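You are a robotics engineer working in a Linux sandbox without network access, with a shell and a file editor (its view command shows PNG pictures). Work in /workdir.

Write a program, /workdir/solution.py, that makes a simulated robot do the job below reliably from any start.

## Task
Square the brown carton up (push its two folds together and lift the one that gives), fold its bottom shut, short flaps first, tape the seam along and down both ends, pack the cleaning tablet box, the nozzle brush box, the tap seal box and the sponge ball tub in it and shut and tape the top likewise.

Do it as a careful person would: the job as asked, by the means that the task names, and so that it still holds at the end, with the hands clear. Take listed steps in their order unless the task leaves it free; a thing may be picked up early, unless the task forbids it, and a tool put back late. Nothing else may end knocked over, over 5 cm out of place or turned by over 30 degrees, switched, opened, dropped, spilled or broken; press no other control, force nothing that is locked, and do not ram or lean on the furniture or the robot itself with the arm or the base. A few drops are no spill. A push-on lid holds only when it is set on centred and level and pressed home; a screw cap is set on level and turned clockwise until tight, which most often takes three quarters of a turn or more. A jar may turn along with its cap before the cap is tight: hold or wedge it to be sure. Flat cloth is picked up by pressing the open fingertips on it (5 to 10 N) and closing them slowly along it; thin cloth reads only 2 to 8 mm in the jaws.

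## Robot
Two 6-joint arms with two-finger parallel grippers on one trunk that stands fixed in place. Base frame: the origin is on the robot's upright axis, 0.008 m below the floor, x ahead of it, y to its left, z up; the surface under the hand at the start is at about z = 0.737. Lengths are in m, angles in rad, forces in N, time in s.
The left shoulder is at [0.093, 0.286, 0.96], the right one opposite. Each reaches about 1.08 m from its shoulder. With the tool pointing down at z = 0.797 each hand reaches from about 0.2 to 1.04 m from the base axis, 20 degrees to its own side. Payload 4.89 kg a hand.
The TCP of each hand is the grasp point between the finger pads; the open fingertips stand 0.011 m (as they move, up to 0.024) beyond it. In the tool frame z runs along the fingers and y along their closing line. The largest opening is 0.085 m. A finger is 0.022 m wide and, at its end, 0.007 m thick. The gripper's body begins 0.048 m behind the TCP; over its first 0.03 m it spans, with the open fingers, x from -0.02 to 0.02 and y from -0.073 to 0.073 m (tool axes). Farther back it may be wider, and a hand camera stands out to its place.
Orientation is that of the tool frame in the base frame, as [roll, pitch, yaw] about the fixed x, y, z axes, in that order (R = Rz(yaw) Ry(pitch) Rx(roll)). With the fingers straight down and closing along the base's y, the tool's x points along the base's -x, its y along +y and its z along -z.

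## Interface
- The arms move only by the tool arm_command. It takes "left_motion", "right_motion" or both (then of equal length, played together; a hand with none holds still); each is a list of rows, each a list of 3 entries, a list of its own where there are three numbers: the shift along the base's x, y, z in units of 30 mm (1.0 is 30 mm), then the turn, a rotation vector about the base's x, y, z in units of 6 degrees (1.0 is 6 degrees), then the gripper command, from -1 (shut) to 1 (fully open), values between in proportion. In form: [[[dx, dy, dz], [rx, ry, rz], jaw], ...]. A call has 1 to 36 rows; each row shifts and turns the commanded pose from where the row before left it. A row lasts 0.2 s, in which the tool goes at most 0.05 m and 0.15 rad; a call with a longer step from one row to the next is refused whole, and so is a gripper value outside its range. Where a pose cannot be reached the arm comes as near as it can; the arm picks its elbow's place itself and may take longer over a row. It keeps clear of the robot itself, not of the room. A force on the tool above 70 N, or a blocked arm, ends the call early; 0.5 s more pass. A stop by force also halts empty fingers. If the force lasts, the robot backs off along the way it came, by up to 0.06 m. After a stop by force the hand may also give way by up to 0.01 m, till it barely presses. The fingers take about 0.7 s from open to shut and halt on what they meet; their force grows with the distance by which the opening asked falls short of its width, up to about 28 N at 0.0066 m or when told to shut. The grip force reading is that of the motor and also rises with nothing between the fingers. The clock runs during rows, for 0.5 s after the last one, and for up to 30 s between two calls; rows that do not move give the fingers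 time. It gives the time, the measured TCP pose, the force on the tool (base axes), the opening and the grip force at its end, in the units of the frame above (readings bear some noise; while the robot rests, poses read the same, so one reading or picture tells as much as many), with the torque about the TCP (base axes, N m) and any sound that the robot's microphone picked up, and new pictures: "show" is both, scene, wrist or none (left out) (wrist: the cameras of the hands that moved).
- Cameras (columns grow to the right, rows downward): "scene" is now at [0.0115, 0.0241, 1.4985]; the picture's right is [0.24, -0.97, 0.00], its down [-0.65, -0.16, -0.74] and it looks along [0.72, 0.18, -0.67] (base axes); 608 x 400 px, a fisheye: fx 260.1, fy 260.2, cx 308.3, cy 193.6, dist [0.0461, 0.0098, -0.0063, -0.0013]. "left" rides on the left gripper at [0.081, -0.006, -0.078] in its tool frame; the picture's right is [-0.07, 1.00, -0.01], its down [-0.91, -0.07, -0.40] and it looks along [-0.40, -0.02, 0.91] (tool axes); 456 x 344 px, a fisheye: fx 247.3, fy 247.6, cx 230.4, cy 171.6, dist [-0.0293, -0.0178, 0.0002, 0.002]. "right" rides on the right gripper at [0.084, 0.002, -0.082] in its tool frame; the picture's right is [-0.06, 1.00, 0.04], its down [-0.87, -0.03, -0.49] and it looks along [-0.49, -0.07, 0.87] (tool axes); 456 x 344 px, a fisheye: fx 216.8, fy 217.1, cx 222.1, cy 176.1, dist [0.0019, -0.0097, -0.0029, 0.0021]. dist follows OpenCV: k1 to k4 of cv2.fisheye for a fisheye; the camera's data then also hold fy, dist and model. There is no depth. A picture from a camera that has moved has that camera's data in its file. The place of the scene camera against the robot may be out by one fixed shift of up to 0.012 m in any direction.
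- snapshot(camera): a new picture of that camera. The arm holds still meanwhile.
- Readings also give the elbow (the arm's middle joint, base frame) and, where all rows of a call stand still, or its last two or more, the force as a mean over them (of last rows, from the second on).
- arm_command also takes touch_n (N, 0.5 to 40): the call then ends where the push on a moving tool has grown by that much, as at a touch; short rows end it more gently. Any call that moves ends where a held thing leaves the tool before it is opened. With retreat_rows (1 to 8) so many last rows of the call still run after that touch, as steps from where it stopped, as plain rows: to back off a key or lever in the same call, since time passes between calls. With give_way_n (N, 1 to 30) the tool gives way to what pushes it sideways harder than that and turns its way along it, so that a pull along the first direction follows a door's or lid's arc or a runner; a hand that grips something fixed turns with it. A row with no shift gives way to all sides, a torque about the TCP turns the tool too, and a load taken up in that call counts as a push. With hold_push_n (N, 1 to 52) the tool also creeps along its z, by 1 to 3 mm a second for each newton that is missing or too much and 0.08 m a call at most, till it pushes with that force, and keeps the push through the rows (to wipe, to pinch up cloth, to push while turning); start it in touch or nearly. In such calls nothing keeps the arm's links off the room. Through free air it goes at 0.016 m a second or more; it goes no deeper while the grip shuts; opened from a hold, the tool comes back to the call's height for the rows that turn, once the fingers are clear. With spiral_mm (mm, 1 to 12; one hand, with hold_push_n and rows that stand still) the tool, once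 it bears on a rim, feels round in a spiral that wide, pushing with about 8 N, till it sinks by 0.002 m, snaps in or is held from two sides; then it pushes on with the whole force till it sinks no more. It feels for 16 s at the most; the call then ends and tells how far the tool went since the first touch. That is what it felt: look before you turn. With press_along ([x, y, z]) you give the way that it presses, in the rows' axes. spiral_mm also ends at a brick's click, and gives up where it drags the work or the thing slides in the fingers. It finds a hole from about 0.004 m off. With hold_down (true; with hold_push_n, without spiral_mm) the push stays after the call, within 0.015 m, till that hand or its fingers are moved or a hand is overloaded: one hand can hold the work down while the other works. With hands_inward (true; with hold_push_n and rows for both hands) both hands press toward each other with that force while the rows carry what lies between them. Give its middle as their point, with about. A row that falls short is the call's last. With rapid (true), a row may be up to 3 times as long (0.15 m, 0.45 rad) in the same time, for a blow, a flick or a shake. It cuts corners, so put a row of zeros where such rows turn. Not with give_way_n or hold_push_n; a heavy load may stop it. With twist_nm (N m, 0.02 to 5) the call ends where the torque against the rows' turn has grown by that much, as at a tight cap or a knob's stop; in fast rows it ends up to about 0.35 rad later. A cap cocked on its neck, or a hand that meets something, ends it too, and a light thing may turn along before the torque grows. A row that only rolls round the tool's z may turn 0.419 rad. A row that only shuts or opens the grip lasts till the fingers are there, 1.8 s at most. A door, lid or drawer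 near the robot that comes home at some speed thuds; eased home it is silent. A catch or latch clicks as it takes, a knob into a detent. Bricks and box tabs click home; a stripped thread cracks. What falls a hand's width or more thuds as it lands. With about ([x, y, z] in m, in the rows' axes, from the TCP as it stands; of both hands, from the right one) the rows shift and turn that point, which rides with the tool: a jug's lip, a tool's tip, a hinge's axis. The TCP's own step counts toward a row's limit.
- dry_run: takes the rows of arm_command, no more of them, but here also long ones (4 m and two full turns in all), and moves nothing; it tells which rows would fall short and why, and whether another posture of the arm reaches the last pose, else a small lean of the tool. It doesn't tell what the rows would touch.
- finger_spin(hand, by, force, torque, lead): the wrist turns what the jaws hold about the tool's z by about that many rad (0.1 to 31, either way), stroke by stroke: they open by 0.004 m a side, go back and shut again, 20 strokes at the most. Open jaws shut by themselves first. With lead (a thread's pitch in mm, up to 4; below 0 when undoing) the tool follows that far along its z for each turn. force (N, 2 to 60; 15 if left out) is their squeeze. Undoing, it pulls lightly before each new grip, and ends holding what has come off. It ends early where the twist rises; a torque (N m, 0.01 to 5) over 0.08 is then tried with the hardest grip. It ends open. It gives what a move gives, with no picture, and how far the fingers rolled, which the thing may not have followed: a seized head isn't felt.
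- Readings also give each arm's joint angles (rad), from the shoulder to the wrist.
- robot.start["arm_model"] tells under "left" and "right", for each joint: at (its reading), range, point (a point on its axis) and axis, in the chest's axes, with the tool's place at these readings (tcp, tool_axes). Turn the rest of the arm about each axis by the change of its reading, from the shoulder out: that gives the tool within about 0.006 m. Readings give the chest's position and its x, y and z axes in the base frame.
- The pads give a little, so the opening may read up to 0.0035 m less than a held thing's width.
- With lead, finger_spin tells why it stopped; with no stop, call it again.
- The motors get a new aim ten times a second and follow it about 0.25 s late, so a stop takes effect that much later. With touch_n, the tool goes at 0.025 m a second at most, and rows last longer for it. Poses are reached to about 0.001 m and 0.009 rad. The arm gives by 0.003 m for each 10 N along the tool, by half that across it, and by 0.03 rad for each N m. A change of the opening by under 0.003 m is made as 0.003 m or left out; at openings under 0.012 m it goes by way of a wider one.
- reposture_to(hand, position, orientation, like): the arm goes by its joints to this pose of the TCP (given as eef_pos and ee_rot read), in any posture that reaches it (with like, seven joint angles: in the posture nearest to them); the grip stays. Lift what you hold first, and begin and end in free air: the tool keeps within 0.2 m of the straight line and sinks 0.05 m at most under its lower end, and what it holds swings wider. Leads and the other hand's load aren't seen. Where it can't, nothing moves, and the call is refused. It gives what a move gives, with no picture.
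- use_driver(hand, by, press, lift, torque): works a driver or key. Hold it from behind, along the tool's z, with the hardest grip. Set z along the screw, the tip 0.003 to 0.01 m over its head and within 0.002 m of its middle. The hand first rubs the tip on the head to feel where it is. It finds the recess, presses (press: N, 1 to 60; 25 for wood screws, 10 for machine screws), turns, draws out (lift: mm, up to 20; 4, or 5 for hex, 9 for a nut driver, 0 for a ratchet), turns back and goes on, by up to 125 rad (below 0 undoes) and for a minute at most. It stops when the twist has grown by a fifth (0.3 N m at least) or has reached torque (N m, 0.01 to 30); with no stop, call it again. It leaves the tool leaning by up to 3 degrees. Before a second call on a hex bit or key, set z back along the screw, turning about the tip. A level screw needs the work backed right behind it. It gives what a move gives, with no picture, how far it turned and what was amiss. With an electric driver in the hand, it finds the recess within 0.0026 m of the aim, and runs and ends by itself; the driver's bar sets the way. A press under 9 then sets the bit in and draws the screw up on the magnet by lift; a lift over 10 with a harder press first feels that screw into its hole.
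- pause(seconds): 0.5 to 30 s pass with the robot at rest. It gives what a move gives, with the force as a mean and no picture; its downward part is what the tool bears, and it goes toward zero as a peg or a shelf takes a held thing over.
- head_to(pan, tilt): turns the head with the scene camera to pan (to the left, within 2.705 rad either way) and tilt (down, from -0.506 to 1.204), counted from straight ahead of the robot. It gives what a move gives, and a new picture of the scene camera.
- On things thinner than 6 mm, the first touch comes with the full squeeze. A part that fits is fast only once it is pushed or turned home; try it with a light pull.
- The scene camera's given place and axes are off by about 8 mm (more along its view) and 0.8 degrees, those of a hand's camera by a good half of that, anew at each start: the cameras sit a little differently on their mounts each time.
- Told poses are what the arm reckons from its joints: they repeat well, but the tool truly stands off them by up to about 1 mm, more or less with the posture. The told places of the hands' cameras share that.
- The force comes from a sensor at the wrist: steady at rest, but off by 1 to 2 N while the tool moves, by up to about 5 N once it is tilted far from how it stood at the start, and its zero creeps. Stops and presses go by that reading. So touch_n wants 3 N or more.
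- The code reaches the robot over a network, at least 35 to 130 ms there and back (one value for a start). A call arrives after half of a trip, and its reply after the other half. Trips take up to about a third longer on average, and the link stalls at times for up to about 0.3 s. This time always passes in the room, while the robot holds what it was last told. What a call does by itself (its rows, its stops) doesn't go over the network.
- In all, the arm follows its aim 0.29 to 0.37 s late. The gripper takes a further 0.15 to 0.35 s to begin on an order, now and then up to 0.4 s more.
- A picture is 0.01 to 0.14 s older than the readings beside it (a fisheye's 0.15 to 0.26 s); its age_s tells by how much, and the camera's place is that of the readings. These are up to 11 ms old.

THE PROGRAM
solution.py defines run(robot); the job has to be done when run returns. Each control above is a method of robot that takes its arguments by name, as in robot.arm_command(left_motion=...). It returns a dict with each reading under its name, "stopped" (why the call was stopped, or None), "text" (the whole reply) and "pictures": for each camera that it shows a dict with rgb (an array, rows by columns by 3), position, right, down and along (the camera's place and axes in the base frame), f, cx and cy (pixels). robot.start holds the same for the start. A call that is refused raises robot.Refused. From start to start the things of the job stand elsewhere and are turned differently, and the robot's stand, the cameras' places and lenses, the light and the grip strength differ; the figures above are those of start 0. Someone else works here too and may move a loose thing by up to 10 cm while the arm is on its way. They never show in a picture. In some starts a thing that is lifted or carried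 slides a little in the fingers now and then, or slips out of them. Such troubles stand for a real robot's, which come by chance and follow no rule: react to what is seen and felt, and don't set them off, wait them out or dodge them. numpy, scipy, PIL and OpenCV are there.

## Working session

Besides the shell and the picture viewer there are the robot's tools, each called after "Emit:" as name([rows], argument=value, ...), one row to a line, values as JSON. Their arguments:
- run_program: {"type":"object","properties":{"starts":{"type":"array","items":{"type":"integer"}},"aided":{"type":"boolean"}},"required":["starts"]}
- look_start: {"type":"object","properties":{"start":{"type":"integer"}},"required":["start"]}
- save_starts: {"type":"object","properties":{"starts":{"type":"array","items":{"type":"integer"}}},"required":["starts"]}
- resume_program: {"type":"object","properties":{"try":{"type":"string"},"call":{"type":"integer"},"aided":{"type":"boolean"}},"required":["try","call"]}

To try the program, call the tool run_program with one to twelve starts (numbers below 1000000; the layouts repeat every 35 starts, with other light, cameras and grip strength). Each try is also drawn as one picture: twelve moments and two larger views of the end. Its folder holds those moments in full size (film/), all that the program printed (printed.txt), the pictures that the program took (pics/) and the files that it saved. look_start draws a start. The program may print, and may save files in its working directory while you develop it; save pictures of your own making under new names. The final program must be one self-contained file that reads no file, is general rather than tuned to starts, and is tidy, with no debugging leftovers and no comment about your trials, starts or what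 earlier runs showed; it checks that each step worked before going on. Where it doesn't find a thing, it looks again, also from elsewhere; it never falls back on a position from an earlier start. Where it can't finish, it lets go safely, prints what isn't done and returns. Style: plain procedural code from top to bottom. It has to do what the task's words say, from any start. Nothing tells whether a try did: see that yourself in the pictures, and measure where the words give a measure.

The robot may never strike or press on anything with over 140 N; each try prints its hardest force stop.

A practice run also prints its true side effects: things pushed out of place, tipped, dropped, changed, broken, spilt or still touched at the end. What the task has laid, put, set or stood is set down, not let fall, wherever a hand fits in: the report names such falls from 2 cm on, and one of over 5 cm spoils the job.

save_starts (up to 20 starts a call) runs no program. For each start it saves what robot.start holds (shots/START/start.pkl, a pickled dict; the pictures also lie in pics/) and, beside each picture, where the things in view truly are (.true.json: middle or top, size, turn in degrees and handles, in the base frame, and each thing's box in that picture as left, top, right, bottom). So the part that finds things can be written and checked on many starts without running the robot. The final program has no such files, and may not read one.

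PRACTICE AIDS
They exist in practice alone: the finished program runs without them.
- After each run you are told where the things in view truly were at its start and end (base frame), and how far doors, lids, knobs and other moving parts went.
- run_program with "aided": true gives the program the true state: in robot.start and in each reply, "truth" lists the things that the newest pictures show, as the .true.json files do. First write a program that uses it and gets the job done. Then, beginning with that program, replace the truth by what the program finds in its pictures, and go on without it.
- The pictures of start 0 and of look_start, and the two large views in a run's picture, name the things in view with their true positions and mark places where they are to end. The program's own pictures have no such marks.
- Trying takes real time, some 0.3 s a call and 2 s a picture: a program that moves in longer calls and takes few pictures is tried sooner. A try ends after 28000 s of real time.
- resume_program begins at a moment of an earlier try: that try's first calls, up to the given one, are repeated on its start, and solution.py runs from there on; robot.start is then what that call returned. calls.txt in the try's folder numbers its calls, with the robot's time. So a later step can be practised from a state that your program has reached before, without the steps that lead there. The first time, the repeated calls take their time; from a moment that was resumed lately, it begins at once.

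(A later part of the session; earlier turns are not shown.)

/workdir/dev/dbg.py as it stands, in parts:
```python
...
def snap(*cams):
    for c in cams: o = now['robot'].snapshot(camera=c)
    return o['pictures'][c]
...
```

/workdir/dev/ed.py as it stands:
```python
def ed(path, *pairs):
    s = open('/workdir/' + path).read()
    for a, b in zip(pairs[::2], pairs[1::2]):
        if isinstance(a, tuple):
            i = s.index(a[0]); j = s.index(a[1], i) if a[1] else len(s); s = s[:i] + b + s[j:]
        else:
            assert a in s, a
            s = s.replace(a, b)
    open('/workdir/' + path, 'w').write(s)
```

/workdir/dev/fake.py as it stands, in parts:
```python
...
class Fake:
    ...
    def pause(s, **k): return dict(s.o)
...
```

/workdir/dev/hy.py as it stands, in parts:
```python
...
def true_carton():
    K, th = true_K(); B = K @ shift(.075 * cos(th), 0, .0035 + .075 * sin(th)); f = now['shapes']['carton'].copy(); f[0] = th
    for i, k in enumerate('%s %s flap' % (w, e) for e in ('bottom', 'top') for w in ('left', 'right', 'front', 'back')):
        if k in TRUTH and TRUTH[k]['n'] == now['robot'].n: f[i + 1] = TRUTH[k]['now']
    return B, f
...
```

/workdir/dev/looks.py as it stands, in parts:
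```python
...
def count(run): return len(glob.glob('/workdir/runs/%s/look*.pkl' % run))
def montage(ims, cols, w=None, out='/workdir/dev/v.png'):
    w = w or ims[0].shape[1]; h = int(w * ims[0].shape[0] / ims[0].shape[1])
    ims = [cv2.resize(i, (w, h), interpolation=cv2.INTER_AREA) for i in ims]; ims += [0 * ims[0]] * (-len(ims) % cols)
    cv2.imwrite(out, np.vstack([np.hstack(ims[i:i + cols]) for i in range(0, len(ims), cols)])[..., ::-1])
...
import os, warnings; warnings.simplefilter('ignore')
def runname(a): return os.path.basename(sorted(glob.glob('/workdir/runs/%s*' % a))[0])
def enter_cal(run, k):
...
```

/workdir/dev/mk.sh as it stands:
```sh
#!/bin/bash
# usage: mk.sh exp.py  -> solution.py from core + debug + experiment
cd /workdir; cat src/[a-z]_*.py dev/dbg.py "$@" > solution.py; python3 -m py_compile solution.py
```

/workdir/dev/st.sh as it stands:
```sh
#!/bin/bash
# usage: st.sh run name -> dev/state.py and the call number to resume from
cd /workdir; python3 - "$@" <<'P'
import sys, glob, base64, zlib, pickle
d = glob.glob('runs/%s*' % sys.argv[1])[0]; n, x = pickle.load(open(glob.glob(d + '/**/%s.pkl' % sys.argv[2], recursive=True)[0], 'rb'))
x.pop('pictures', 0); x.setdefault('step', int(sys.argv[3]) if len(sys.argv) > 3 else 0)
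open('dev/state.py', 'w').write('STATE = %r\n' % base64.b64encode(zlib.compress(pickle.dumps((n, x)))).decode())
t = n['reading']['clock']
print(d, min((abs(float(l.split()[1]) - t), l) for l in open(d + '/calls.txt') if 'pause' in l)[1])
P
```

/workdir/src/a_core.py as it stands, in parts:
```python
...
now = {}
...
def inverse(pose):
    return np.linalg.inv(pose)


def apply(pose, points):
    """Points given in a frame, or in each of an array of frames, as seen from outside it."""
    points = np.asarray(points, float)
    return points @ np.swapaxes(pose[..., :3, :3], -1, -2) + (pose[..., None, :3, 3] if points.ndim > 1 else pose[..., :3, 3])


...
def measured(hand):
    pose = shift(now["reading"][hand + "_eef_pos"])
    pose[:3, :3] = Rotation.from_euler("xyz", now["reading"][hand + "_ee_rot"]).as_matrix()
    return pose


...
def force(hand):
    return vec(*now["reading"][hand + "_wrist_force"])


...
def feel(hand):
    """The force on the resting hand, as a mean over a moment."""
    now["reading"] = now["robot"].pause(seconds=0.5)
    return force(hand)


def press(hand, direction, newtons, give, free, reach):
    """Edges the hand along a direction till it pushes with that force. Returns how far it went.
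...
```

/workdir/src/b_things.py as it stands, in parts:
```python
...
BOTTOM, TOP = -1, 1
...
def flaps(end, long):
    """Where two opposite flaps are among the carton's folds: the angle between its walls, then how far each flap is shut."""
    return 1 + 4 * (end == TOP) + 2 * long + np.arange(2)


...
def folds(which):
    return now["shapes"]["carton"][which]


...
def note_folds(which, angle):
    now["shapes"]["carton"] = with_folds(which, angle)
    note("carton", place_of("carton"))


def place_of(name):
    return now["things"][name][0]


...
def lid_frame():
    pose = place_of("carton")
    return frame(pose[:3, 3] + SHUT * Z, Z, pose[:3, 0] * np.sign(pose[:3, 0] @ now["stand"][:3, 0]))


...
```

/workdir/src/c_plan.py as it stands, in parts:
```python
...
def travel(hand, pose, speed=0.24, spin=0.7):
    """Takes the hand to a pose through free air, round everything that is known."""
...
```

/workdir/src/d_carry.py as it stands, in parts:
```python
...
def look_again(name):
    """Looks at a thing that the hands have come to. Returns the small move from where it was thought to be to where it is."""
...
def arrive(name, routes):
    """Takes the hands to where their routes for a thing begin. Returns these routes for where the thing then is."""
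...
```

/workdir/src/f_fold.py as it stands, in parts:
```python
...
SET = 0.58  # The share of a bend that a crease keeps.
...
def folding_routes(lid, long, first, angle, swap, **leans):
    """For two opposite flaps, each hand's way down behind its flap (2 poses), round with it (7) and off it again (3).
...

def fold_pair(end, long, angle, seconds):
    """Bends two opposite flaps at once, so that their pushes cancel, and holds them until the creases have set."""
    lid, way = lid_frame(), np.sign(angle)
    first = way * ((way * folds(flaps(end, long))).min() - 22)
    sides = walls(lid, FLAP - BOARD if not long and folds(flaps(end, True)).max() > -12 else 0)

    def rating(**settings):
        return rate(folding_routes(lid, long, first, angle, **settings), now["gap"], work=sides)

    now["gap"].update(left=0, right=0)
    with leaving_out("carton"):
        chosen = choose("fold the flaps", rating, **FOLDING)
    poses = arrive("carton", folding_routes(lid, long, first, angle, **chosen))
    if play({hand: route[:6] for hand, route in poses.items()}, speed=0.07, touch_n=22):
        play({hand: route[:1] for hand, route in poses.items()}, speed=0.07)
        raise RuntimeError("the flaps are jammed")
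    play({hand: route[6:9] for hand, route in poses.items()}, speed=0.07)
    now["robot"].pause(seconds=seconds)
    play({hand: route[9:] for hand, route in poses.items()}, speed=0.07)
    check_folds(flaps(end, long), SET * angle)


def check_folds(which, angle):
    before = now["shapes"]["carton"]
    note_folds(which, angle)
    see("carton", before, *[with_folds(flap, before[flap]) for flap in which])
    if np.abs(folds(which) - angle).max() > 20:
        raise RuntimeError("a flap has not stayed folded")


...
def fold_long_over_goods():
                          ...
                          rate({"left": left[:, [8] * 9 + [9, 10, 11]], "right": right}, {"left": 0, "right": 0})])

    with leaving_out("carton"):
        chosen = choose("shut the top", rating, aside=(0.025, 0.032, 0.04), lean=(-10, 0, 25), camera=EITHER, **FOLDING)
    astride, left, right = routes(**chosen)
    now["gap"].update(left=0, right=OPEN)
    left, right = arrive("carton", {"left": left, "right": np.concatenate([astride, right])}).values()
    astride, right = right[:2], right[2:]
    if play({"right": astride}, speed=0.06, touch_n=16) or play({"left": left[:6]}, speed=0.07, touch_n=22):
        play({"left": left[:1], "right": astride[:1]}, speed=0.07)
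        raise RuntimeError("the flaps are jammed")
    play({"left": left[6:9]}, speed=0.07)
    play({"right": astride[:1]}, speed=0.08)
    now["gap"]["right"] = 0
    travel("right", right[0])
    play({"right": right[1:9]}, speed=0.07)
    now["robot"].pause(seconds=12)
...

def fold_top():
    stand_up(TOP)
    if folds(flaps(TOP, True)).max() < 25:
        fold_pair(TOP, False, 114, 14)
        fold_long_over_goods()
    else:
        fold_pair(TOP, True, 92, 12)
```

Emit:
run_program(starts=[200,201,202,203,204,205])

```text
start 200: the program ran to its end; ended at 1081 s after 428 calls; force stops 0; side effects: none; picture: runs/098_start200/film.png
truly, at the start (base frame, m): cleaning tablet box middle [0.783, 0.129, 0.744], turned 50.0 degrees; brown carton inside top [0.687, -0.034, 0.807], turned -143.0 degrees; nozzle brush box middle [0.936, -0.098, 0.741], turned 50.0 degrees; tap seal box middle [0.987, 0.017, 0.741], turned -72.0 degrees; sponge ball tub middle [0.845, 0.064, 0.746], turned -176.0 degrees; red tape gun middle [0.408, -0.338, 0.757], turned -54.0 degrees; brown carton right bottom flap middle [0.515, -0.112, 0.733], turned to -0.0 degrees (shut 90.0, open 0.0); brown carton back bottom flap middle [0.54, -0.088, 0.739], turned to 0.0 degrees (shut 90.0, open 0.0); brown carton back wall middle [0.593, -0.159, 0.739], turned to 178.0 degrees (shut 90.0, open 0.0); brown carton back top flap middle [0.646, -0.23, 0.739], turned to 0.0 degrees (shut 90.0, open 0.0); brown carton front bottom flap middle [0.661, 0.002, 0.73], turned to 0.0 degrees (shut 90.0, open 0.0); brown carton left bottom flap middle [0.691, 0.019, 0.737], turned to 0.0 degrees (shut 90.0, open 0.0); brown carton front top flap middle [0.767, -0.141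, 0.73], turned to 0.0 degrees (shut 90.0, open 0.0); brown carton left wall middle [0.742, -0.049, 0.737], turned to 2.0 degrees (shut 90.0, open 0.0)
truly, at the end (base frame, m): brown carton middle [0.642, -0.139, 0.781], turned -143.0 degrees; cleaning tablet box middle [0.628, -0.055, 0.752], turned -143.0 degrees; brown carton inside top [0.595, -0.078, 0.736], turned -143.0 degrees; nozzle brush box middle [0.624, -0.057, 0.781], turned -143.0 degrees; tap seal box middle [0.856, 0.156, 0.741], turned -72.0 degrees; sponge ball tub middle [0.845, 0.064, 0.746], turned -176.0 degrees; brown carton left wall middle [0.685, -0.01, 0.781], turned to 90.4 degrees (shut 90.0, open 0.0); brown carton left top flap middle [0.685, -0.01, 0.866], turned to 0.0 degrees (shut 90.0, open 0.0); brown carton left bottom flap middle [0.655, -0.033, 0.734], turned to 89.9 degrees (shut 90.0, open 0.0); brown carton back wall middle [0.55, -0.016, 0.781], turned to 89.6 degrees (shut 90.0, open 0.0); brown carton back bottom flap middle [0.573, -0.046, 0.73], turned to 90.2 degrees (shut 90.0, open 0.0); brown carton back top flap middle [0.542, -0.005, 0.867], turned to -21.0 degrees (shut 90.0, open 0.0); brown carton front bottom flap middle [0.619, -0.109, 0.73], turned to 90.2 degrees (shut 90.0, open 0.0); brown carton front top flap middle [0.65, -0.15, 0.867], turned to -20.7 degrees (shut 90.0, open 0.0); brown carton right bottom flap middle [0.537, -0.122, 0.734], turned to 89.9 degrees (shut 90.0, open 0.0); brown carton right top flap middle [0.507, -0.145, 0.866], turned to 0.1 degrees (shut 90.0, open 0.0)
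truly, parts that move: brown carton right bottom flap turns from 90 (shut) to 0 (open) degrees: -0 at the start, -0 to 148.5 on the way, 89.9 at the end; brown carton back bottom flap turns from 90 (shut) to 0 (open) degrees: 0 at the start, -1.8 to 90.3 on the way, 90.2 at the end; brown carton back wall turns from 90 (shut) to 0 (open) degrees: 178 at the start, 45 to 178 on the way, 89.6 at the end; brown carton back top flap turns from 90 (shut) to 0 (open) degrees: 0 at the start, -41 to 1.5 on the way, -21 at the end; brown carton front bottom flap turns from 90 (shut) to 0 (open) degrees: 0 at the start, 0 to 90.3 on the way, 90.2 at the end; brown carton left bottom flap turns from 90 (shut) to 0 (open) degrees: 0 at the start, 0 to 146.7 on the way, 89.9 at the end; brown carton front top flap turns from 90 (shut) to 0 (open) degrees: 0 at the start, -40.6 to 0.9 on the way, -20.7 at the end; brown carton left wall turns from 90 (shut) to 0 (open) degrees: 2 at the start, 2 to 135 on the way, 90.4 at the end
Trouble while packing the goods: a move was cut short: stopped in row 1 (right hand): the held thing left the tool; the commanded pose is now the measured one
Trouble while packing the goods: the left hand has met something on its way to the tap seal box
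Trouble while packing the goods: the left hand has met something on its way to the tap seal box
Trouble while packing the goods: the left hand has met something on its way to the tap seal box
Trouble while packing the goods: the left hand has met something on its way to the tap seal box
Not done: packing the goods, folding the top, taping the top, putting the tape gun back, taking the hands away

start 201: the program ran to its end; ended at 2018 s after 779 calls; force stops 0; side effects: parcel gun on the floor; picture: runs/098_start201/film.png
truly, at the start (base frame, m): cleaning tablet box middle [0.906, 0.288, 0.751], turned 62.0 degrees; brown carton inside top [0.707, 0.083, 0.815], turned -132.0 degrees; nozzle brush box middle [1.064, 0.162, 0.748], turned 49.0 degrees; tap seal box middle [0.856, 0.184, 0.748], turned 115.0 degrees; sponge ball tub middle [1.025, 0.268, 0.755], turned 17.0 degrees; red tape gun middle [0.532, -0.207, 0.765], turned -34.0 degrees; brown carton back bottom flap middle [0.574, 0.0, 0.747], turned to 0.0 degrees (shut 90.0, open 0.0); brown carton back wall middle [0.64, -0.059, 0.747], turned to 178.0 degrees (shut 90.0, open 0.0); brown carton back top flap middle [0.707, -0.118, 0.747], turned to 0.0 degrees (shut 90.0, open 0.0); brown carton front bottom flap middle [0.674, 0.112, 0.738], turned to 0.0 degrees (shut 90.0, open 0.0); brown carton left bottom flap middle [0.7, 0.136, 0.744], turned to 0.0 degrees (shut 90.0, open 0.0); brown carton left wall middle [0.763, 0.079, 0.744], turned to 2.0 degrees (shut 90.0, open 0.0); brown carton front top flap middle [0.806, -0.006, 0.738], turned to 0.0 degrees (shut 90.0, open 0.0); brown carton left top flap middle [0.827, 0.023, 0.744], turned to 0.0 degrees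 (shut 90.0, open 0.0)
truly, at the end (base frame, m): brown carton middle [0.612, -0.229, 0.788], turned -127.0 degrees; cleaning tablet box middle [0.57, -0.157, 0.758], turned 52.0 degrees; brown carton inside top [0.551, -0.183, 0.744], turned -127.0 degrees; nozzle brush box middle [0.567, -0.161, 0.785], turned 52.0 degrees; tap seal box middle [0.508, -0.238, 0.756], turned 52.0 degrees; sponge ball tub middle [0.508, -0.24, 0.787], turned -92.0 degrees; brown carton back top flap middle [0.51, -0.154, 0.867], turned to 44.2 degrees (shut 90.0, open 0.0); brown carton left top flap middle [0.595, -0.124, 0.838], turned to 86.2 degrees (shut 90.0, open 0.0); brown carton left wall middle [0.618, -0.094, 0.789], turned to 89.8 degrees (shut 90.0, open 0.0); brown carton front top flap middle [0.624, -0.238, 0.874], turned to -23.1 degrees (shut 90.0, open 0.0); brown carton back wall middle [0.489, -0.138, 0.789], turned to 90.2 degrees (shut 90.0, open 0.0); brown carton right top flap middle [0.507, -0.242, 0.838], turned to 86.5 degrees (shut 90.0, open 0.0); brown carton left bottom flap middle [0.595, -0.124, 0.742], turned to 89.7 degrees (shut 90.0, open 0.0); brown carton front bottom flap middle [0.582, -0.206, 0.738], turned to 90.0 degrees (shut 90.0, open 0.0); brown carton right wall middle [0.484, -0.273, 0.789], turned to 89.8 degrees (shut 90.0, open 0.0); brown carton right bottom flap middle [0.507, -0.242, 0.742], turned to 89.7 degrees (shut 90.0, open 0.0)
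truly, parts that move: brown carton back bottom flap turns from 90 (shut) to 0 (open) degrees: 0 at the start, -2 to 90.3 on the way, 90 at the end; brown carton back wall turns from 90 (shut) to 0 (open) degrees: 178 at the start, 45 to 178 on the way, 90.2 at the end; brown carton back top flap turns from 90 (shut) to 0 (open) degrees: 0 at the start, -40.9 to 90.3 on the way, 44.2 at the end; brown carton front bottom flap turns from 90 (shut) to 0 (open) degrees: 0 at the start, 0 to 90.3 on the way, 90 at the end; brown carton left bottom flap turns from 90 (shut) to 0 (open) degrees: 0 at the start, 0 to 148.4 on the way, 89.7 at the end; brown carton left wall turns from 90 (shut) to 0 (open) degrees: 2 at the start, 2 to 135 on the way, 89.8 at the end; brown carton front top flap turns from 90 (shut) to 0 (open) degrees: 0 at the start, -44.6 to 1.3 on the way, -23.1 at the end; brown carton left top flap turns from 90 (shut) to 0 (open) degrees: 0 at the start, 0 to 109.9 on the way, 86.2 at the end
Trouble while folding the top: a flap has not stayed folded
Trouble while taping the top: the tape does not lie along the seam and down both ends
Trouble while taping the top: the tape does not lie along the seam and down both ends
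Trouble while taping the top: the carton is nowhere to be seen
Trouble while taping the top: the gun has moved
Not done: taping the top, putting the tape gun back, taking the hands away

start 202: the program ran to its end; ended at 1528 s after 564 calls; force stops 0; side effects: none; picture: runs/098_start202/film.png
truly, at the start (base frame, m): brown carton middle [0.578, -0.053, 0.725], turned -44.0 degrees; cleaning tablet box middle [0.669, 0.157, 0.74], turned -35.0 degrees; brown carton inside top [0.547, -0.086, 0.802], turned -44.0 degrees; nozzle brush box middle [0.784, 0.233, 0.737], turned 12.0 degrees; tap seal box middle [0.94, 0.048, 0.737], turned 133.0 degrees; sponge ball tub middle [0.735, 0.313, 0.741], turned -128.0 degrees; brown carton back wall middle [0.686, -0.158, 0.735], turned to 178.0 degrees (shut 90.0, open 0.0); brown carton back bottom flap middle [0.624, -0.221, 0.735], turned to 0.0 degrees (shut 90.0, open 0.0); brown carton back top flap middle [0.748, -0.094, 0.735], turned to 0.0 degrees (shut 90.0, open 0.0); brown carton front bottom flap middle [0.516, -0.117, 0.725], turned to 0.0 degrees (shut 90.0, open 0.0); brown carton left bottom flap middle [0.494, -0.09, 0.732], turned to 0.0 degrees (shut 90.0, open 0.0); brown carton left wall middle [0.553, -0.029, 0.732], turned to 2.0 degrees (shut 90.0, open 0.0); brown carton front top flap middle [0.64, 0.01, 0.725], turned to 0.0 degrees (shut 90.0, open 0.0); brown carton left top flap middle [0.612, 0.032, 0.732], turned to 0.0 degrees (shut 90.0, open 0.0); red tape gun middle [0.472, -0.358, 0.753], turned -50.0 degrees; carton leaflet middle [0.995, -0.24, 0.856], turned -122.0 degrees
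truly, at the end (base frame, m): brown carton middle [0.658, -0.102, 0.776], turned -141.0 degrees; red tape gun middle [0.471, -0.358, 0.753], turned -50.0 degrees; brown carton right wall middle [0.521, -0.114, 0.776], turned to 88.2 degrees (shut 90.0, open 0.0); brown carton right top flap middle [0.55, -0.089, 0.823], turned to 90.0 degrees (shut 90.0, open 0.0); brown carton right bottom flap middle [0.55, -0.089, 0.729], turned to 89.7 degrees (shut 90.0, open 0.0); brown carton front top flap middle [0.634, -0.072, 0.827], turned to 90.3 degrees (shut 90.0, open 0.0); brown carton back top flap middle [0.582, -0.015, 0.827], turned to 90.3 degrees (shut 90.0, open 0.0); brown carton back wall middle [0.557, 0.015, 0.776], turned to 91.8 degrees (shut 90.0, open 0.0); brown carton left top flap middle [0.666, 0.002, 0.823], turned to 90.0 degrees (shut 90.0, open 0.0); brown carton left wall middle [0.694, 0.027, 0.776], turned to 88.2 degrees (shut 90.0, open 0.0)
truly, parts that move: brown carton back wall turns from 90 (shut) to 0 (open) degrees: 178 at the start, 45 to 178 on the way, 91.8 at the end; brown carton back bottom flap turns from 90 (shut) to 0 (open) degrees: 0 at the start, -1.9 to 90.3 on the way, 90 at the end; brown carton back top flap turns from 90 (shut) to 0 (open) degrees: 0 at the start, -40.3 to 90.3 on the way, 90.3 at the end; brown carton front bottom flap turns from 90 (shut) to 0 (open) degrees: 0 at the start, 0 to 90.3 on the way, 90 at the end; brown carton left bottom flap turns from 90 (shut) to 0 (open) degrees: 0 at the start, 0 to 149.3 on the way, 89.7 at the end; brown carton left wall turns from 90 (shut) to 0 (open) degrees: 2 at the start, 2 to 135 on the way, 88.2 at the end; brown carton front top flap turns from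 90 (shut) to 0 (open) degrees: 0 at the start, -42.8 to 90.3 on the way, 90.3 at the end; brown carton left top flap turns from 90 (shut) to 0 (open) degrees: 0 at the start, 0 to 109.3 on the way, 90 at the end
The carton is packed and taped.

start 203: the program ran to its end; ended at 1434 s after 551 calls; force stops 0; side effects: none; picture: runs/098_start203/film.png
truly, at the start (base frame, m): cleaning tablet box middle [0.749, 0.173, 0.747], turned 161.0 degrees; brown carton inside top [0.683, 0.03, 0.81], turned -132.0 degrees; nozzle brush box middle [0.936, 0.008, 0.744], turned -9.0 degrees; tap seal box middle [0.837, 0.293, 0.744], turned 173.0 degrees; sponge ball tub middle [0.877, 0.122, 0.749], turned -28.0 degrees; red tape gun middle [0.483, -0.264, 0.761], turned -17.0 degrees; brown carton back bottom flap middle [0.549, -0.051, 0.743], turned to 0.0 degrees (shut 90.0, open 0.0); brown carton back wall middle [0.615, -0.111, 0.743], turned to 178.0 degrees (shut 90.0, open 0.0); brown carton back top flap middle [0.681, -0.17, 0.743], turned to 0.0 degrees (shut 90.0, open 0.0); brown carton left bottom flap middle [0.676, 0.083, 0.74], turned to 0.0 degrees (shut 90.0, open 0.0); brown carton front bottom flap middle [0.65, 0.06, 0.733], turned to 0.0 degrees (shut 90.0, open 0.0); brown carton left wall middle [0.739, 0.027, 0.74], turned to 2.0 degrees (shut 90.0, open 0.0)
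truly, at the end (base frame, m): brown carton middle [0.735, -0.038, 0.784], turned -131.0 degrees
truly, parts that move: brown carton back bottom flap turns from 90 (shut) to 0 (open) degrees: 0 at the start, -2.1 to 90.3 on the way, 90 at the end; brown carton back wall turns from 90 (shut) to 0 (open) degrees: 178 at the start, 45 to 178 on the way, 89.9 at the end; brown carton back top flap turns from 90 (shut) to 0 (open) degrees: 0 at the start, -39.4 to 90.3 on the way, 90.3 at the end; brown carton left bottom flap turns from 90 (shut) to 0 (open) degrees: 0 at the start, 0 to 147.9 on the way, 89.7 at the end; brown carton front bottom flap turns from 90 (shut) to 0 (open) degrees: 0 at the start, 0 to 90.3 on the way, 90 at the end; brown carton left wall turns from 90 (shut) to 0 (open) degrees: 2 at the start, 2 to 135 on the way, 90.1 at the end; brown carton front top flap turns from 90 (shut) to 0 (open) degrees: 0 at the start, -42.3 to 90.3 on the way, 90.3 at the end; brown carton left top flap turns from 90 (shut) to 0 (open) degrees: 0 at the start, 0 to 106.2 on the way, 90 at the end
Trouble while packing the goods: the cleaning tablet box has moved
The carton is packed and taped.

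start 204: the program ran to its end; ended at 1451 s after 504 calls; force stops 0; side effects: none; picture: runs/098_start204/film.png
truly, at the start (base frame, m): cleaning tablet box middle [0.864, 0.469, 0.741], turned 51.0 degrees; brown carton inside top [0.63, 0.285, 0.805], turned -134.0 degrees; nozzle brush box middle [0.817, 0.379, 0.739], turned 126.0 degrees; tap seal box middle [0.698, 0.476, 0.739], turned -58.0 degrees; sponge ball tub middle [0.76, 0.536, 0.745], turned 80.0 degrees; brown carton back wall middle [0.558, 0.146, 0.737], turned to 178.0 degrees (shut 90.0, open 0.0); brown carton right bottom flap middle [0.473, 0.179, 0.731], turned to -0.0 degrees (shut 90.0, open 0.0); brown carton back bottom flap middle [0.494, 0.207, 0.737], turned to 0.0 degrees (shut 90.0, open 0.0); brown carton back top flap middle [0.623, 0.084, 0.737], turned to 0.0 degrees (shut 90.0, open 0.0); red tape gun middle [0.546, -0.096, 0.755], turned -16.0 degrees; brown carton left bottom flap middle [0.625, 0.338, 0.735], turned to 0.0 degrees (shut 90.0, open 0.0); brown carton front bottom flap middle [0.598, 0.315, 0.728], turned to 0.0 degrees (shut 90.0, open 0.0); brown carton front top flap middle [0.726, 0.192, 0.728], turned to 0.0 degrees (shut 90.0, open 0.0); brown carton left wall middle [0.686, 0.279, 0.735], turned to 2.0 degrees (shut 90.0, open 0.0); brown carton left top flap middle [0.748, 0.221, 0.735], turned to 0.0 degrees (shut 90.0, open 0.0)
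truly, at the end (base frame, m): brown carton middle [0.645, 0.298, 0.779], turned 11.0 degrees; red tape gun middle [0.549, -0.094, 0.755], turned -16.0 degrees; brown carton left wall middle [0.549, 0.2, 0.779], turned to 90.4 degrees (shut 90.0, open 0.0); brown carton back wall middle [0.674, 0.147, 0.779], turned to 89.6 degrees (shut 90.0, open 0.0); brown carton left top flap middle [0.587, 0.208, 0.825], turned to 90.0 degrees (shut 90.0, open 0.0); brown carton back top flap middle [0.666, 0.184, 0.829], turned to 90.3 degrees (shut 90.0, open 0.0); brown carton back bottom flap middle [0.666, 0.184, 0.728], turned to 90.0 degrees (shut 90.0, open 0.0); brown carton front top flap middle [0.652, 0.26, 0.829], turned to 90.3 degrees (shut 90.0, open 0.0); brown carton right top flap middle [0.731, 0.237, 0.825], turned to 90.0 degrees (shut 90.0, open 0.0); brown carton right wall middle [0.769, 0.244, 0.779], turned to 90.4 degrees (shut 90.0, open 0.0)
truly, parts that move: brown carton back wall turns from 90 (shut) to 0 (open) degrees: 178 at the start, 45 to 178 on the way, 89.6 at the end; brown carton right bottom flap turns from 90 (shut) to 0 (open) degrees: -0 at the start, -0 to 148.2 on the way, 89.8 at the end; brown carton back bottom flap turns from 90 (shut) to 0 (open) degrees: 0 at the start, -2.1 to 90.3 on the way, 90 at the end; brown carton back top flap turns from 90 (shut) to 0 (open) degrees: 0 at the start, -40.2 to 90.3 on the way, 90.3 at the end; brown carton left bottom flap turns from 90 (shut) to 0 (open) degrees: 0 at the start, 0 to 149.7 on the way, 89.7 at the end; brown carton front bottom flap turns from 90 (shut) to 0 (open) degrees: 0 at the start, 0 to 90.3 on the way, 90.1 at the end; brown carton front top flap turns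 from 90 (shut) to 0 (open) degrees: 0 at the start, -42.9 to 90.3 on the way, 90.3 at the end; brown carton left wall turns from 90 (shut) to 0 (open) degrees: 2 at the start, 2 to 135 on the way, 90.4 at the end
Trouble while packing the goods: the tap seal box has moved
The carton is packed and taped.

start 205: the program ran to its end; ended at 1359 s after 535 calls; force stops 0; side effects: none; picture: runs/098_start205/film.png
truly, at the start (base frame, m): cleaning tablet box middle [0.741, 0.151, 0.749], turned -52.0 degrees; brown carton inside top [0.668, 0.016, 0.812], turned -129.0 degrees; nozzle brush box middle [0.892, 0.01, 0.746], turned 123.0 degrees; tap seal box middle [0.891, 0.204, 0.746], turned -111.0 degrees; sponge ball tub middle [0.97, 0.173, 0.751], turned 56.0 degrees; red tape gun middle [0.488, -0.347, 0.762], turned 20.0 degrees; brown carton back top flap middle [0.677, -0.185, 0.744], turned to 0.0 degrees (shut 90.0, open 0.0); brown carton back wall middle [0.608, -0.129, 0.744], turned to 178.0 degrees (shut 90.0, open 0.0); brown carton back bottom flap middle [0.539, -0.073, 0.744], turned to 0.0 degrees (shut 90.0, open 0.0); brown carton front top flap middle [0.771, -0.068, 0.735], turned to 0.0 degrees (shut 90.0, open 0.0); brown carton left top flap middle [0.791, -0.039, 0.742], turned to 0.0 degrees (shut 90.0, open 0.0); brown carton left bottom flap middle [0.659, 0.068, 0.742], turned to 0.0 degrees (shut 90.0, open 0.0); brown carton left wall middle [0.725, 0.015, 0.742], turned to 2.0 degrees (shut 90.0, open 0.0); brown carton front bottom flap middle [0.634, 0.044, 0.735], turned to 0.0 degrees (shut 90.0, open 0.0); carton leaflet middle [0.982, -0.342, 0.866], turned -130.0 degrees
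truly, at the end (base frame, m): 
truly, parts that move: brown carton back top flap turns from 90 (shut) to 0 (open) degrees: 0 at the start, -40.7 to 90.3 on the way, 90.3 at the end; brown carton back wall turns from 90 (shut) to 0 (open) degrees: 178 at the start, 45 to 178 on the way, 89.8 at the end; brown carton back bottom flap turns from 90 (shut) to 0 (open) degrees: 0 at the start, -1.9 to 90.4 on the way, 90 at the end; brown carton front top flap turns from 90 (shut) to 0 (open) degrees: 0 at the start, -41.6 to 90.3 on the way, 90.3 at the end; brown carton left top flap turns from 90 (shut) to 0 (open) degrees: 0 at the start, 0 to 107.1 on the way, 90 at the end; brown carton left bottom flap turns from 90 (shut) to 0 (open) degrees: 0 at the start, 0 to 149.6 on the way, 89.8 at the end; brown carton left wall turns from 90 (shut) to 0 (open) degrees: 2 at the start, 2 to 135 on the way, 90.2 at the end; brown carton front bottom flap turns from 90 (shut) to 0 (open) degrees: 0 at the start, 0 to 90.4 on the way, 90.1 at the end
The carton is packed and taped.
```

```bash
cd /workdir && cat > dev/pm.py <<'E'
# pm.py RUN name... -> montage of pics (by index in the sorted list, or a:b ranges)
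import sys, glob, cv2, numpy as np, os
d = sorted(glob.glob('/workdir/runs/%s*' % sys.argv[1]))[0]; F = sorted(glob.glob(d + '/pics/*.png')); ims = []
if len(sys.argv) == 2: print(len(F), ' '.join('%d%s' % (i, os.path.basename(f).split('_')[1][0]) for i, f in enumerate(F))); sys.exit()
for a in sys.argv[2:]:
    for i in (range(*map(int, a.split(':'))) if ':' in a else [int(a)]):
        im = cv2.imread(F[i]); im = cv2.resize(im[60:300, 150:468] if 'scene' in F[i] else im, (380, 287), interpolation=cv2.INTER_AREA if 'scene' not in F[i] else cv2.INTER_CUBIC)
        cv2.putText(im, '%d%s' % (i % len(F), os.path.basename(F[i]).split('_')[1][0]), (4, 22), 0, .7, (255, 255, 0), 2); ims.append(im)
c = min(4, len(ims)); ims += [0 * ims[0]] * (-len(ims) % c)
cv2.imwrite('/workdir/dev/v.png', np.vstack([np.hstack(ims[i:i + c]) for i in range(0, len(ims), c)]))
E
python3 dev/pm.py 098_start200 | cut -c1-20; python3 dev/pm.py 098_start201;  python3 dev/pm.py 098_start200 -12:0
```

```text
115 0l 1r 2s 3s 4s 5
218 0l 1r 2s 3s 4s 5s 6s 7s 8l 9l 10l 11s 12l 13r 14r 15r 16s 17s 18r 19s 20r 21s 22l 23r 24s 25l 26r 27s 28l 29r 30s 31r 32s 33l 34s 35l 36s 37l 38r 39s 40l 41r 42s 43l 44r 45s 46l 47r 48s 49l 50r 51s 52l 53r 54s 55l 56r 57s 58l 59r 60s 61l 62l 63s 64l 65r 66s 67l 68r 69l 70r 71s 72r 73s 74l 75r 76s 77l 78r 79s 80l 81s 82l 83s 84l 85r 86s 87l 88r 89s 90l 91s 92l 93l 94s 95l 96s 97l 98l 99s 100l 101s 102l 103s 104l 105s 106l 107l 108s 109l 110s 111l 112s 113l 114s 115l 116l 117s 118l 119r 120s 121l 122r 123s 124l 125r 126s 127l 128r 129s 130l 131r 132s 133l 134r 135s 136l 137r 138s 139l 140r 141s 142r 143s 144l 145r 146s 147l 148r 149s 150l 151l 152s 153l 154r 155s 156l 157r 158l 159r 160s 161r 162s 163l 164r 165s 166l 167r 168s 169l 170l 171s 172l 173r 174s 175l 176r 177l 178r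 179s 180r 181s 182l 183r 184s 185l 186r 187s 188l 189l 190s 191l 192r 193s 194l 195r 196l 197l 198s 199l 200s 201r 202s 203r 204s 205l 206s 207r 208s 209r 210s 211l 212s 213r 214s 215r 216s 217l
```

View /workdir/dev/v.png

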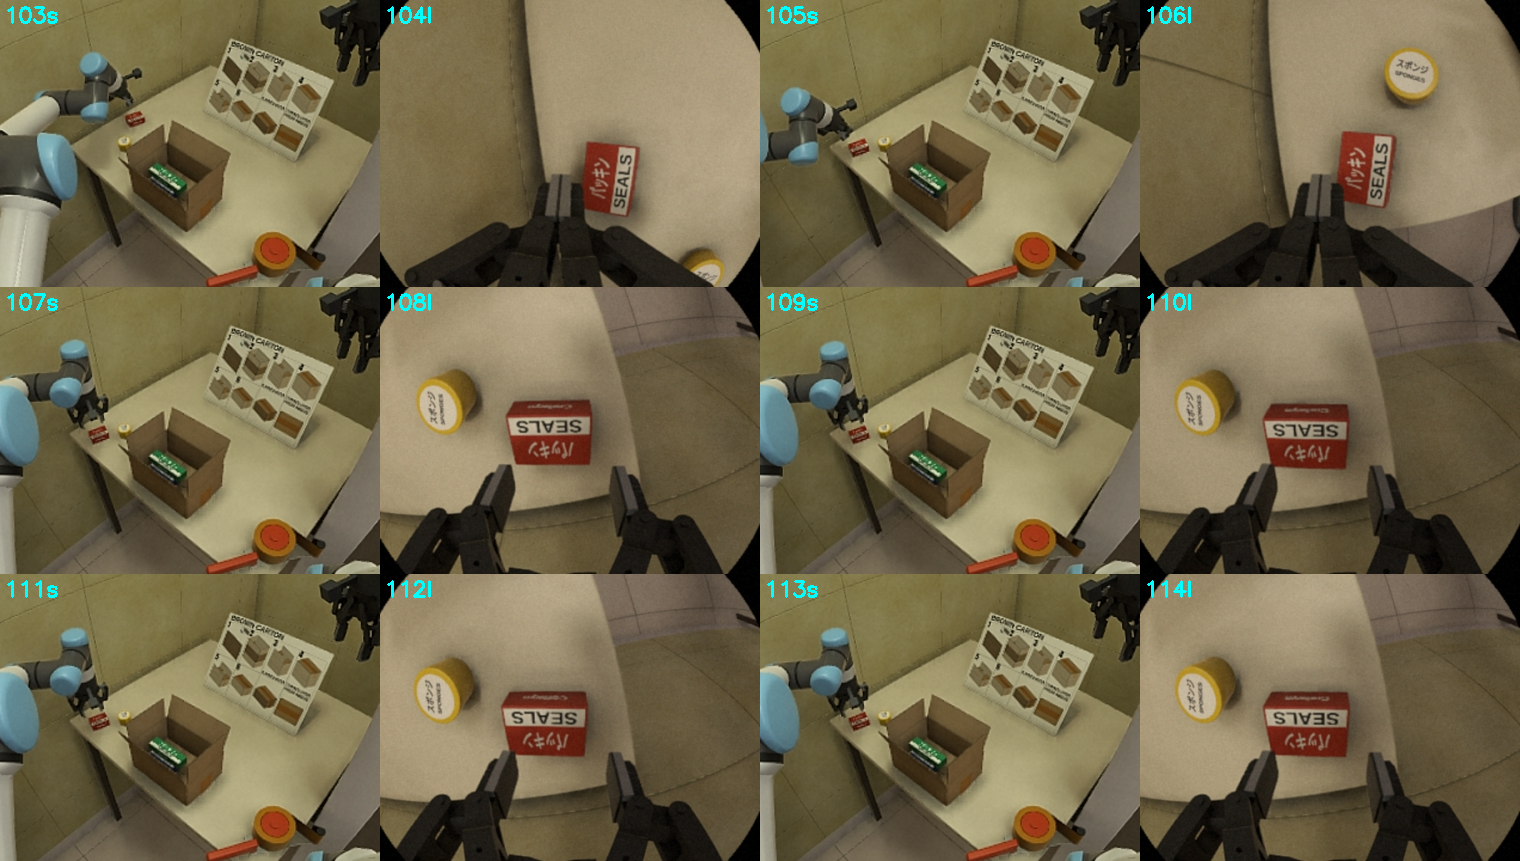

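```bash
cd /workdir && python3 dev/pm.py 098_start200 83:103 && cp dev/v.png dev/v1.png && python3 dev/pm.py 098_start201 117 120 123 124 125 126 129 132 135 136 137 138 141 144 152 155
```

```text
(no output)
```

View /workdir/dev/v1.png

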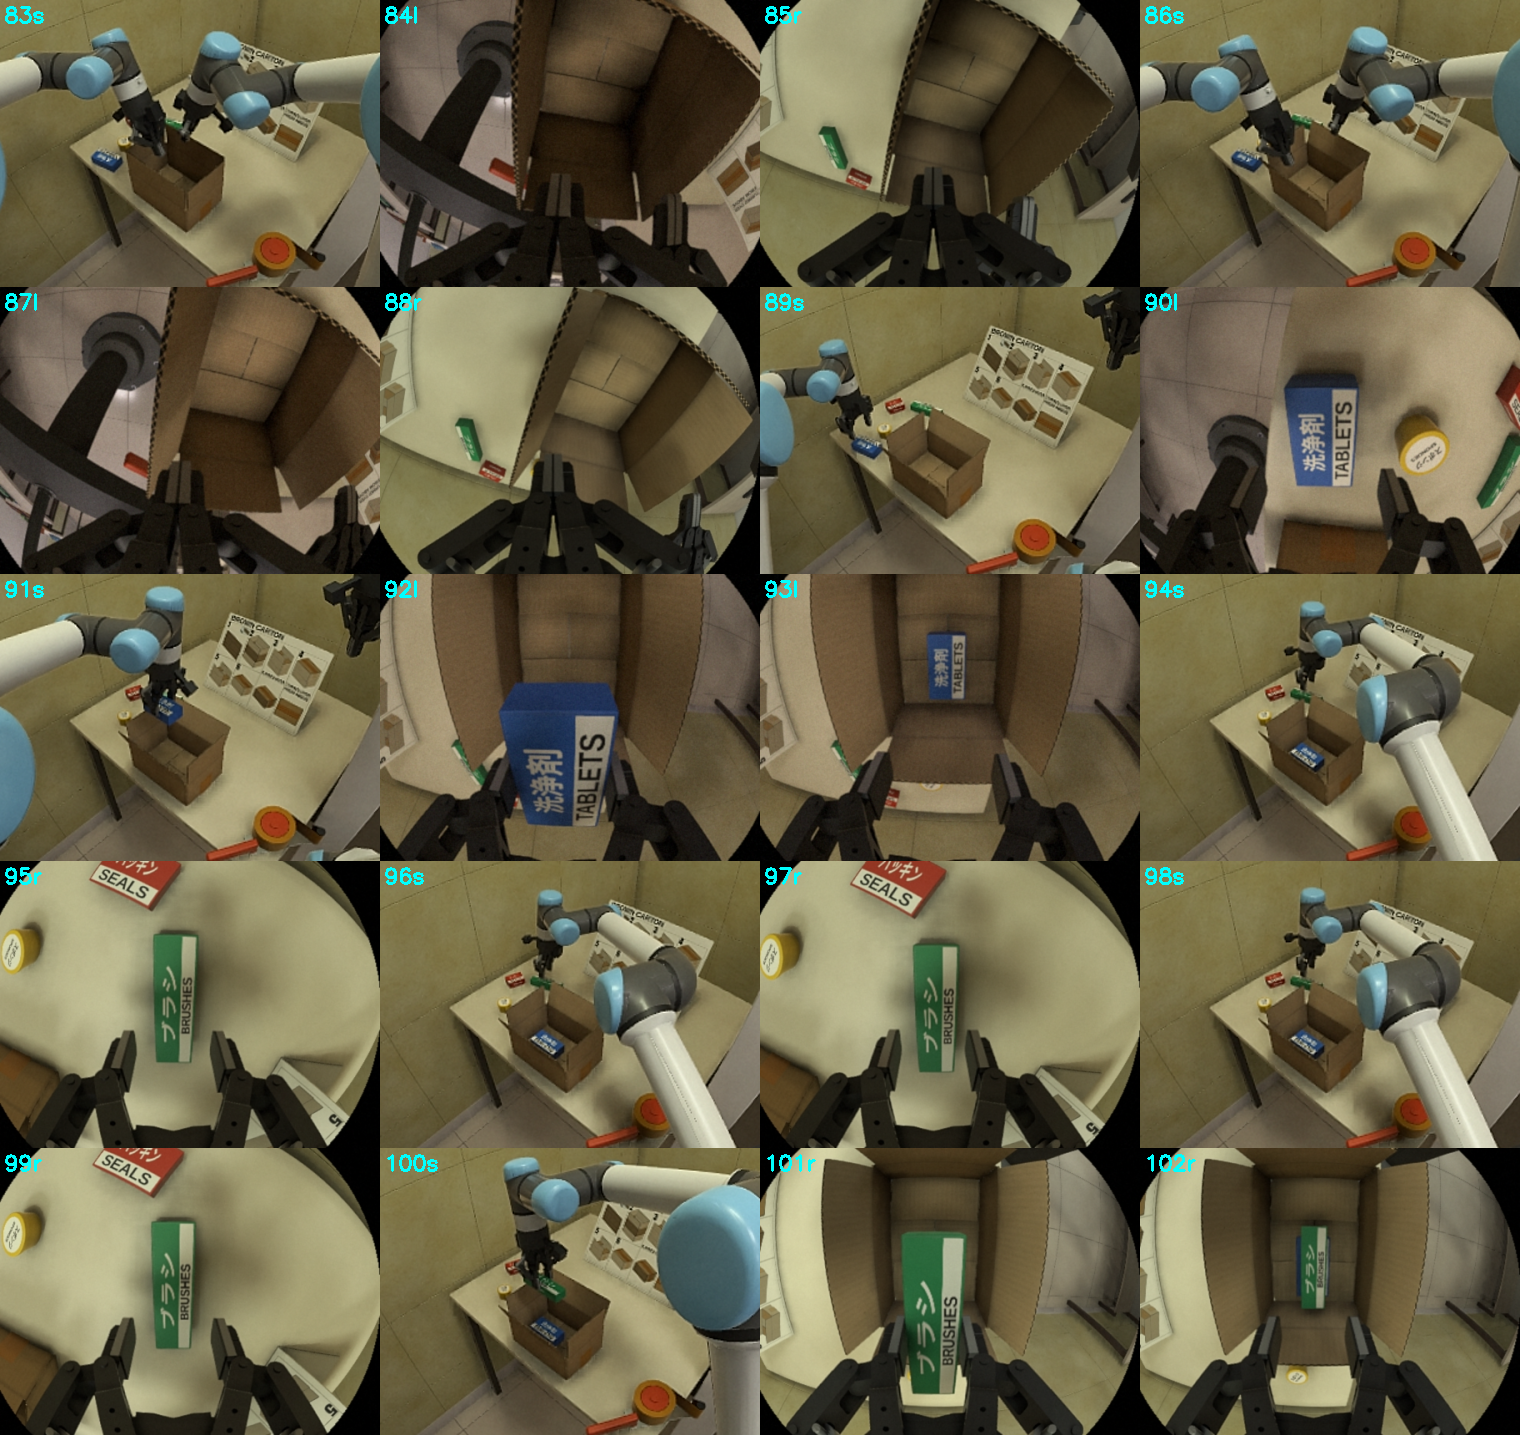

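View /workdir/dev/v.png

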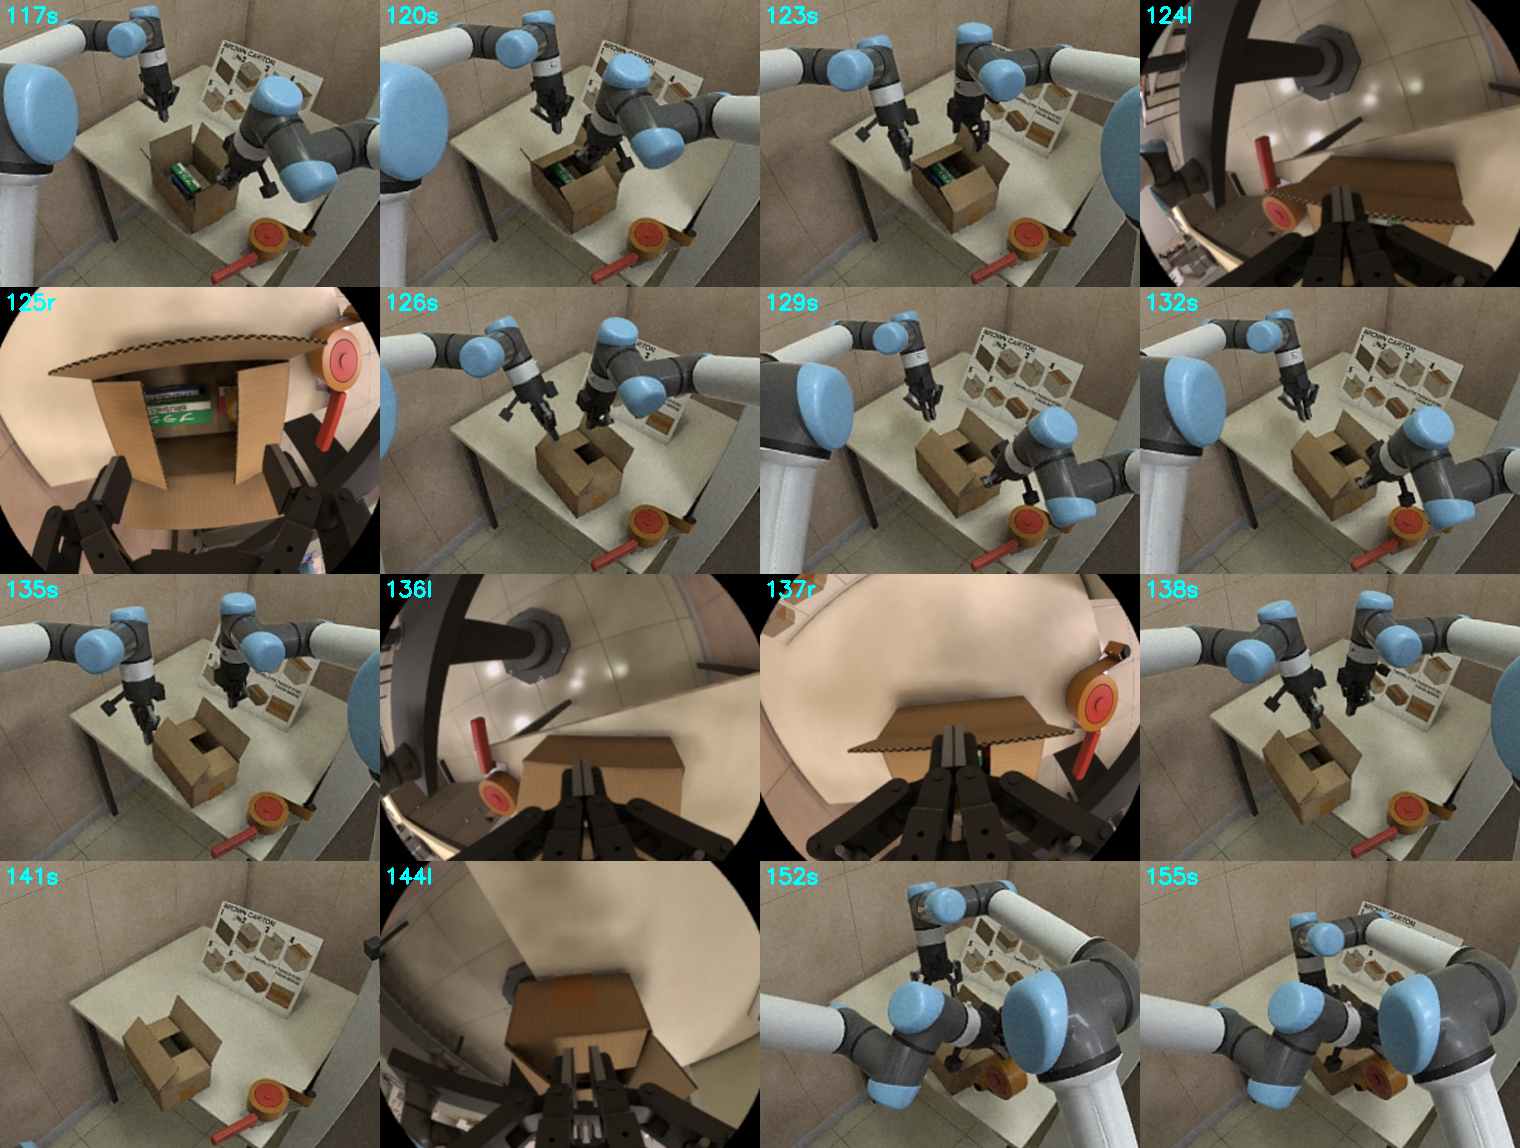

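```bash
cd /workdir && export OMP_NUM_THREADS=1 OPENBLAS_NUM_THREADS=1 && python3 - <<'E'
exec(open('dev/ed.py').read())
ed('src/f_fold.py',
'''    poses = arrive("carton", folding_routes(lid, long, first, angle, **chosen))
''', '''    poses = arrive("carton", folding_routes(lid, long, first, angle, **chosen))
    for hand, route in poses.items():
        if long and way * folds(long_flap_near(end, route[0])) > way * folds(flaps(end, True)).mean() + 12:
            play({hand: route[:9]}, speed=0.07)
            route[:8] = route[8]
''',
'''    """Bends two opposite flaps at once, so that their pushes cancel, and holds them until the creases have set."""''',
'''    """Bends two opposite flaps at once, so that their pushes cancel, and holds them until the creases have set.

    If one long flap is folded already, it goes first and holds the carton down."""''',
'''def fold_pair(''', '''def long_flap_near(end, pose):
    return flaps(end, True)[int((inverse(place_of("carton")) @ pose)[2, 3] > 0)]


def fold_pair(''',
('''    if play({"right": astride}, speed=0.06, touch_n=16)''', '''def fold_top'''),
'''    free = feel("right")
    play({"right": astride}, speed=0.06, touch_n=16)
    press("right", -Z, 12, 0.001, free, 0.025)
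    if play({"left": left[:6]}, speed=0.07, touch_n=22):
        play({"left": left[:1], "right": astride[:1]}, speed=0.07)
        raise RuntimeError("the flaps are jammed")
    play({"left": left[6:9]}, speed=0.07)
    play({"right": astride[:1]}, speed=0.08)
    note_folds([*flaps(TOP, False), long_flap_near(TOP, left[0])], 88)
    now["gap"]["right"] = 0
    travel("right", right[0])
    right = look_again("carton") @ right
    play({"right": right[:9]}, speed=0.07)
    now["robot"].pause(seconds=12)
    play({"left": left[9:], "right": right[9:]}, speed=0.07)
    note_folds(long_flap_near(TOP, left[0]), SET * 90)
    check_folds(flaps(TOP, True), SET * 90)


''')
E
cat > dev/x3.py <<'E'
LAST = 13; _p3 = play
def play(routes, speed=0.2, spin=0.65, **kw):
    r = _p3(routes, speed, spin, **kw); names = [sys._getframe(i).f_code.co_name for i in (1, 2)]
    if 'fold_long_over_goods' in names:
        keep = now['reading']; feel('left'); snap('scene'); L = lid_frame()
        print(names[0][:5], list(routes), 'car', (apply(inverse(L), true_carton()[0][:3, 3]) * 1000).round(), 'L', (force('left') @ L[:3, :3]).round(1), 'R', (force('right') @ L[:3, :3]).round(1), 'z %.0f' % (1000 * (measured('right')[2, 3] - L[2, 3] - .011)), true_carton()[1][5:].round())
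    return r
E
dev/st.sh 095_start119 s12; dev/mk.sh dev/hy.py dev/x3.py dev/state.py
```

```text
runs/095_start119 461 1129.2 s pause
```

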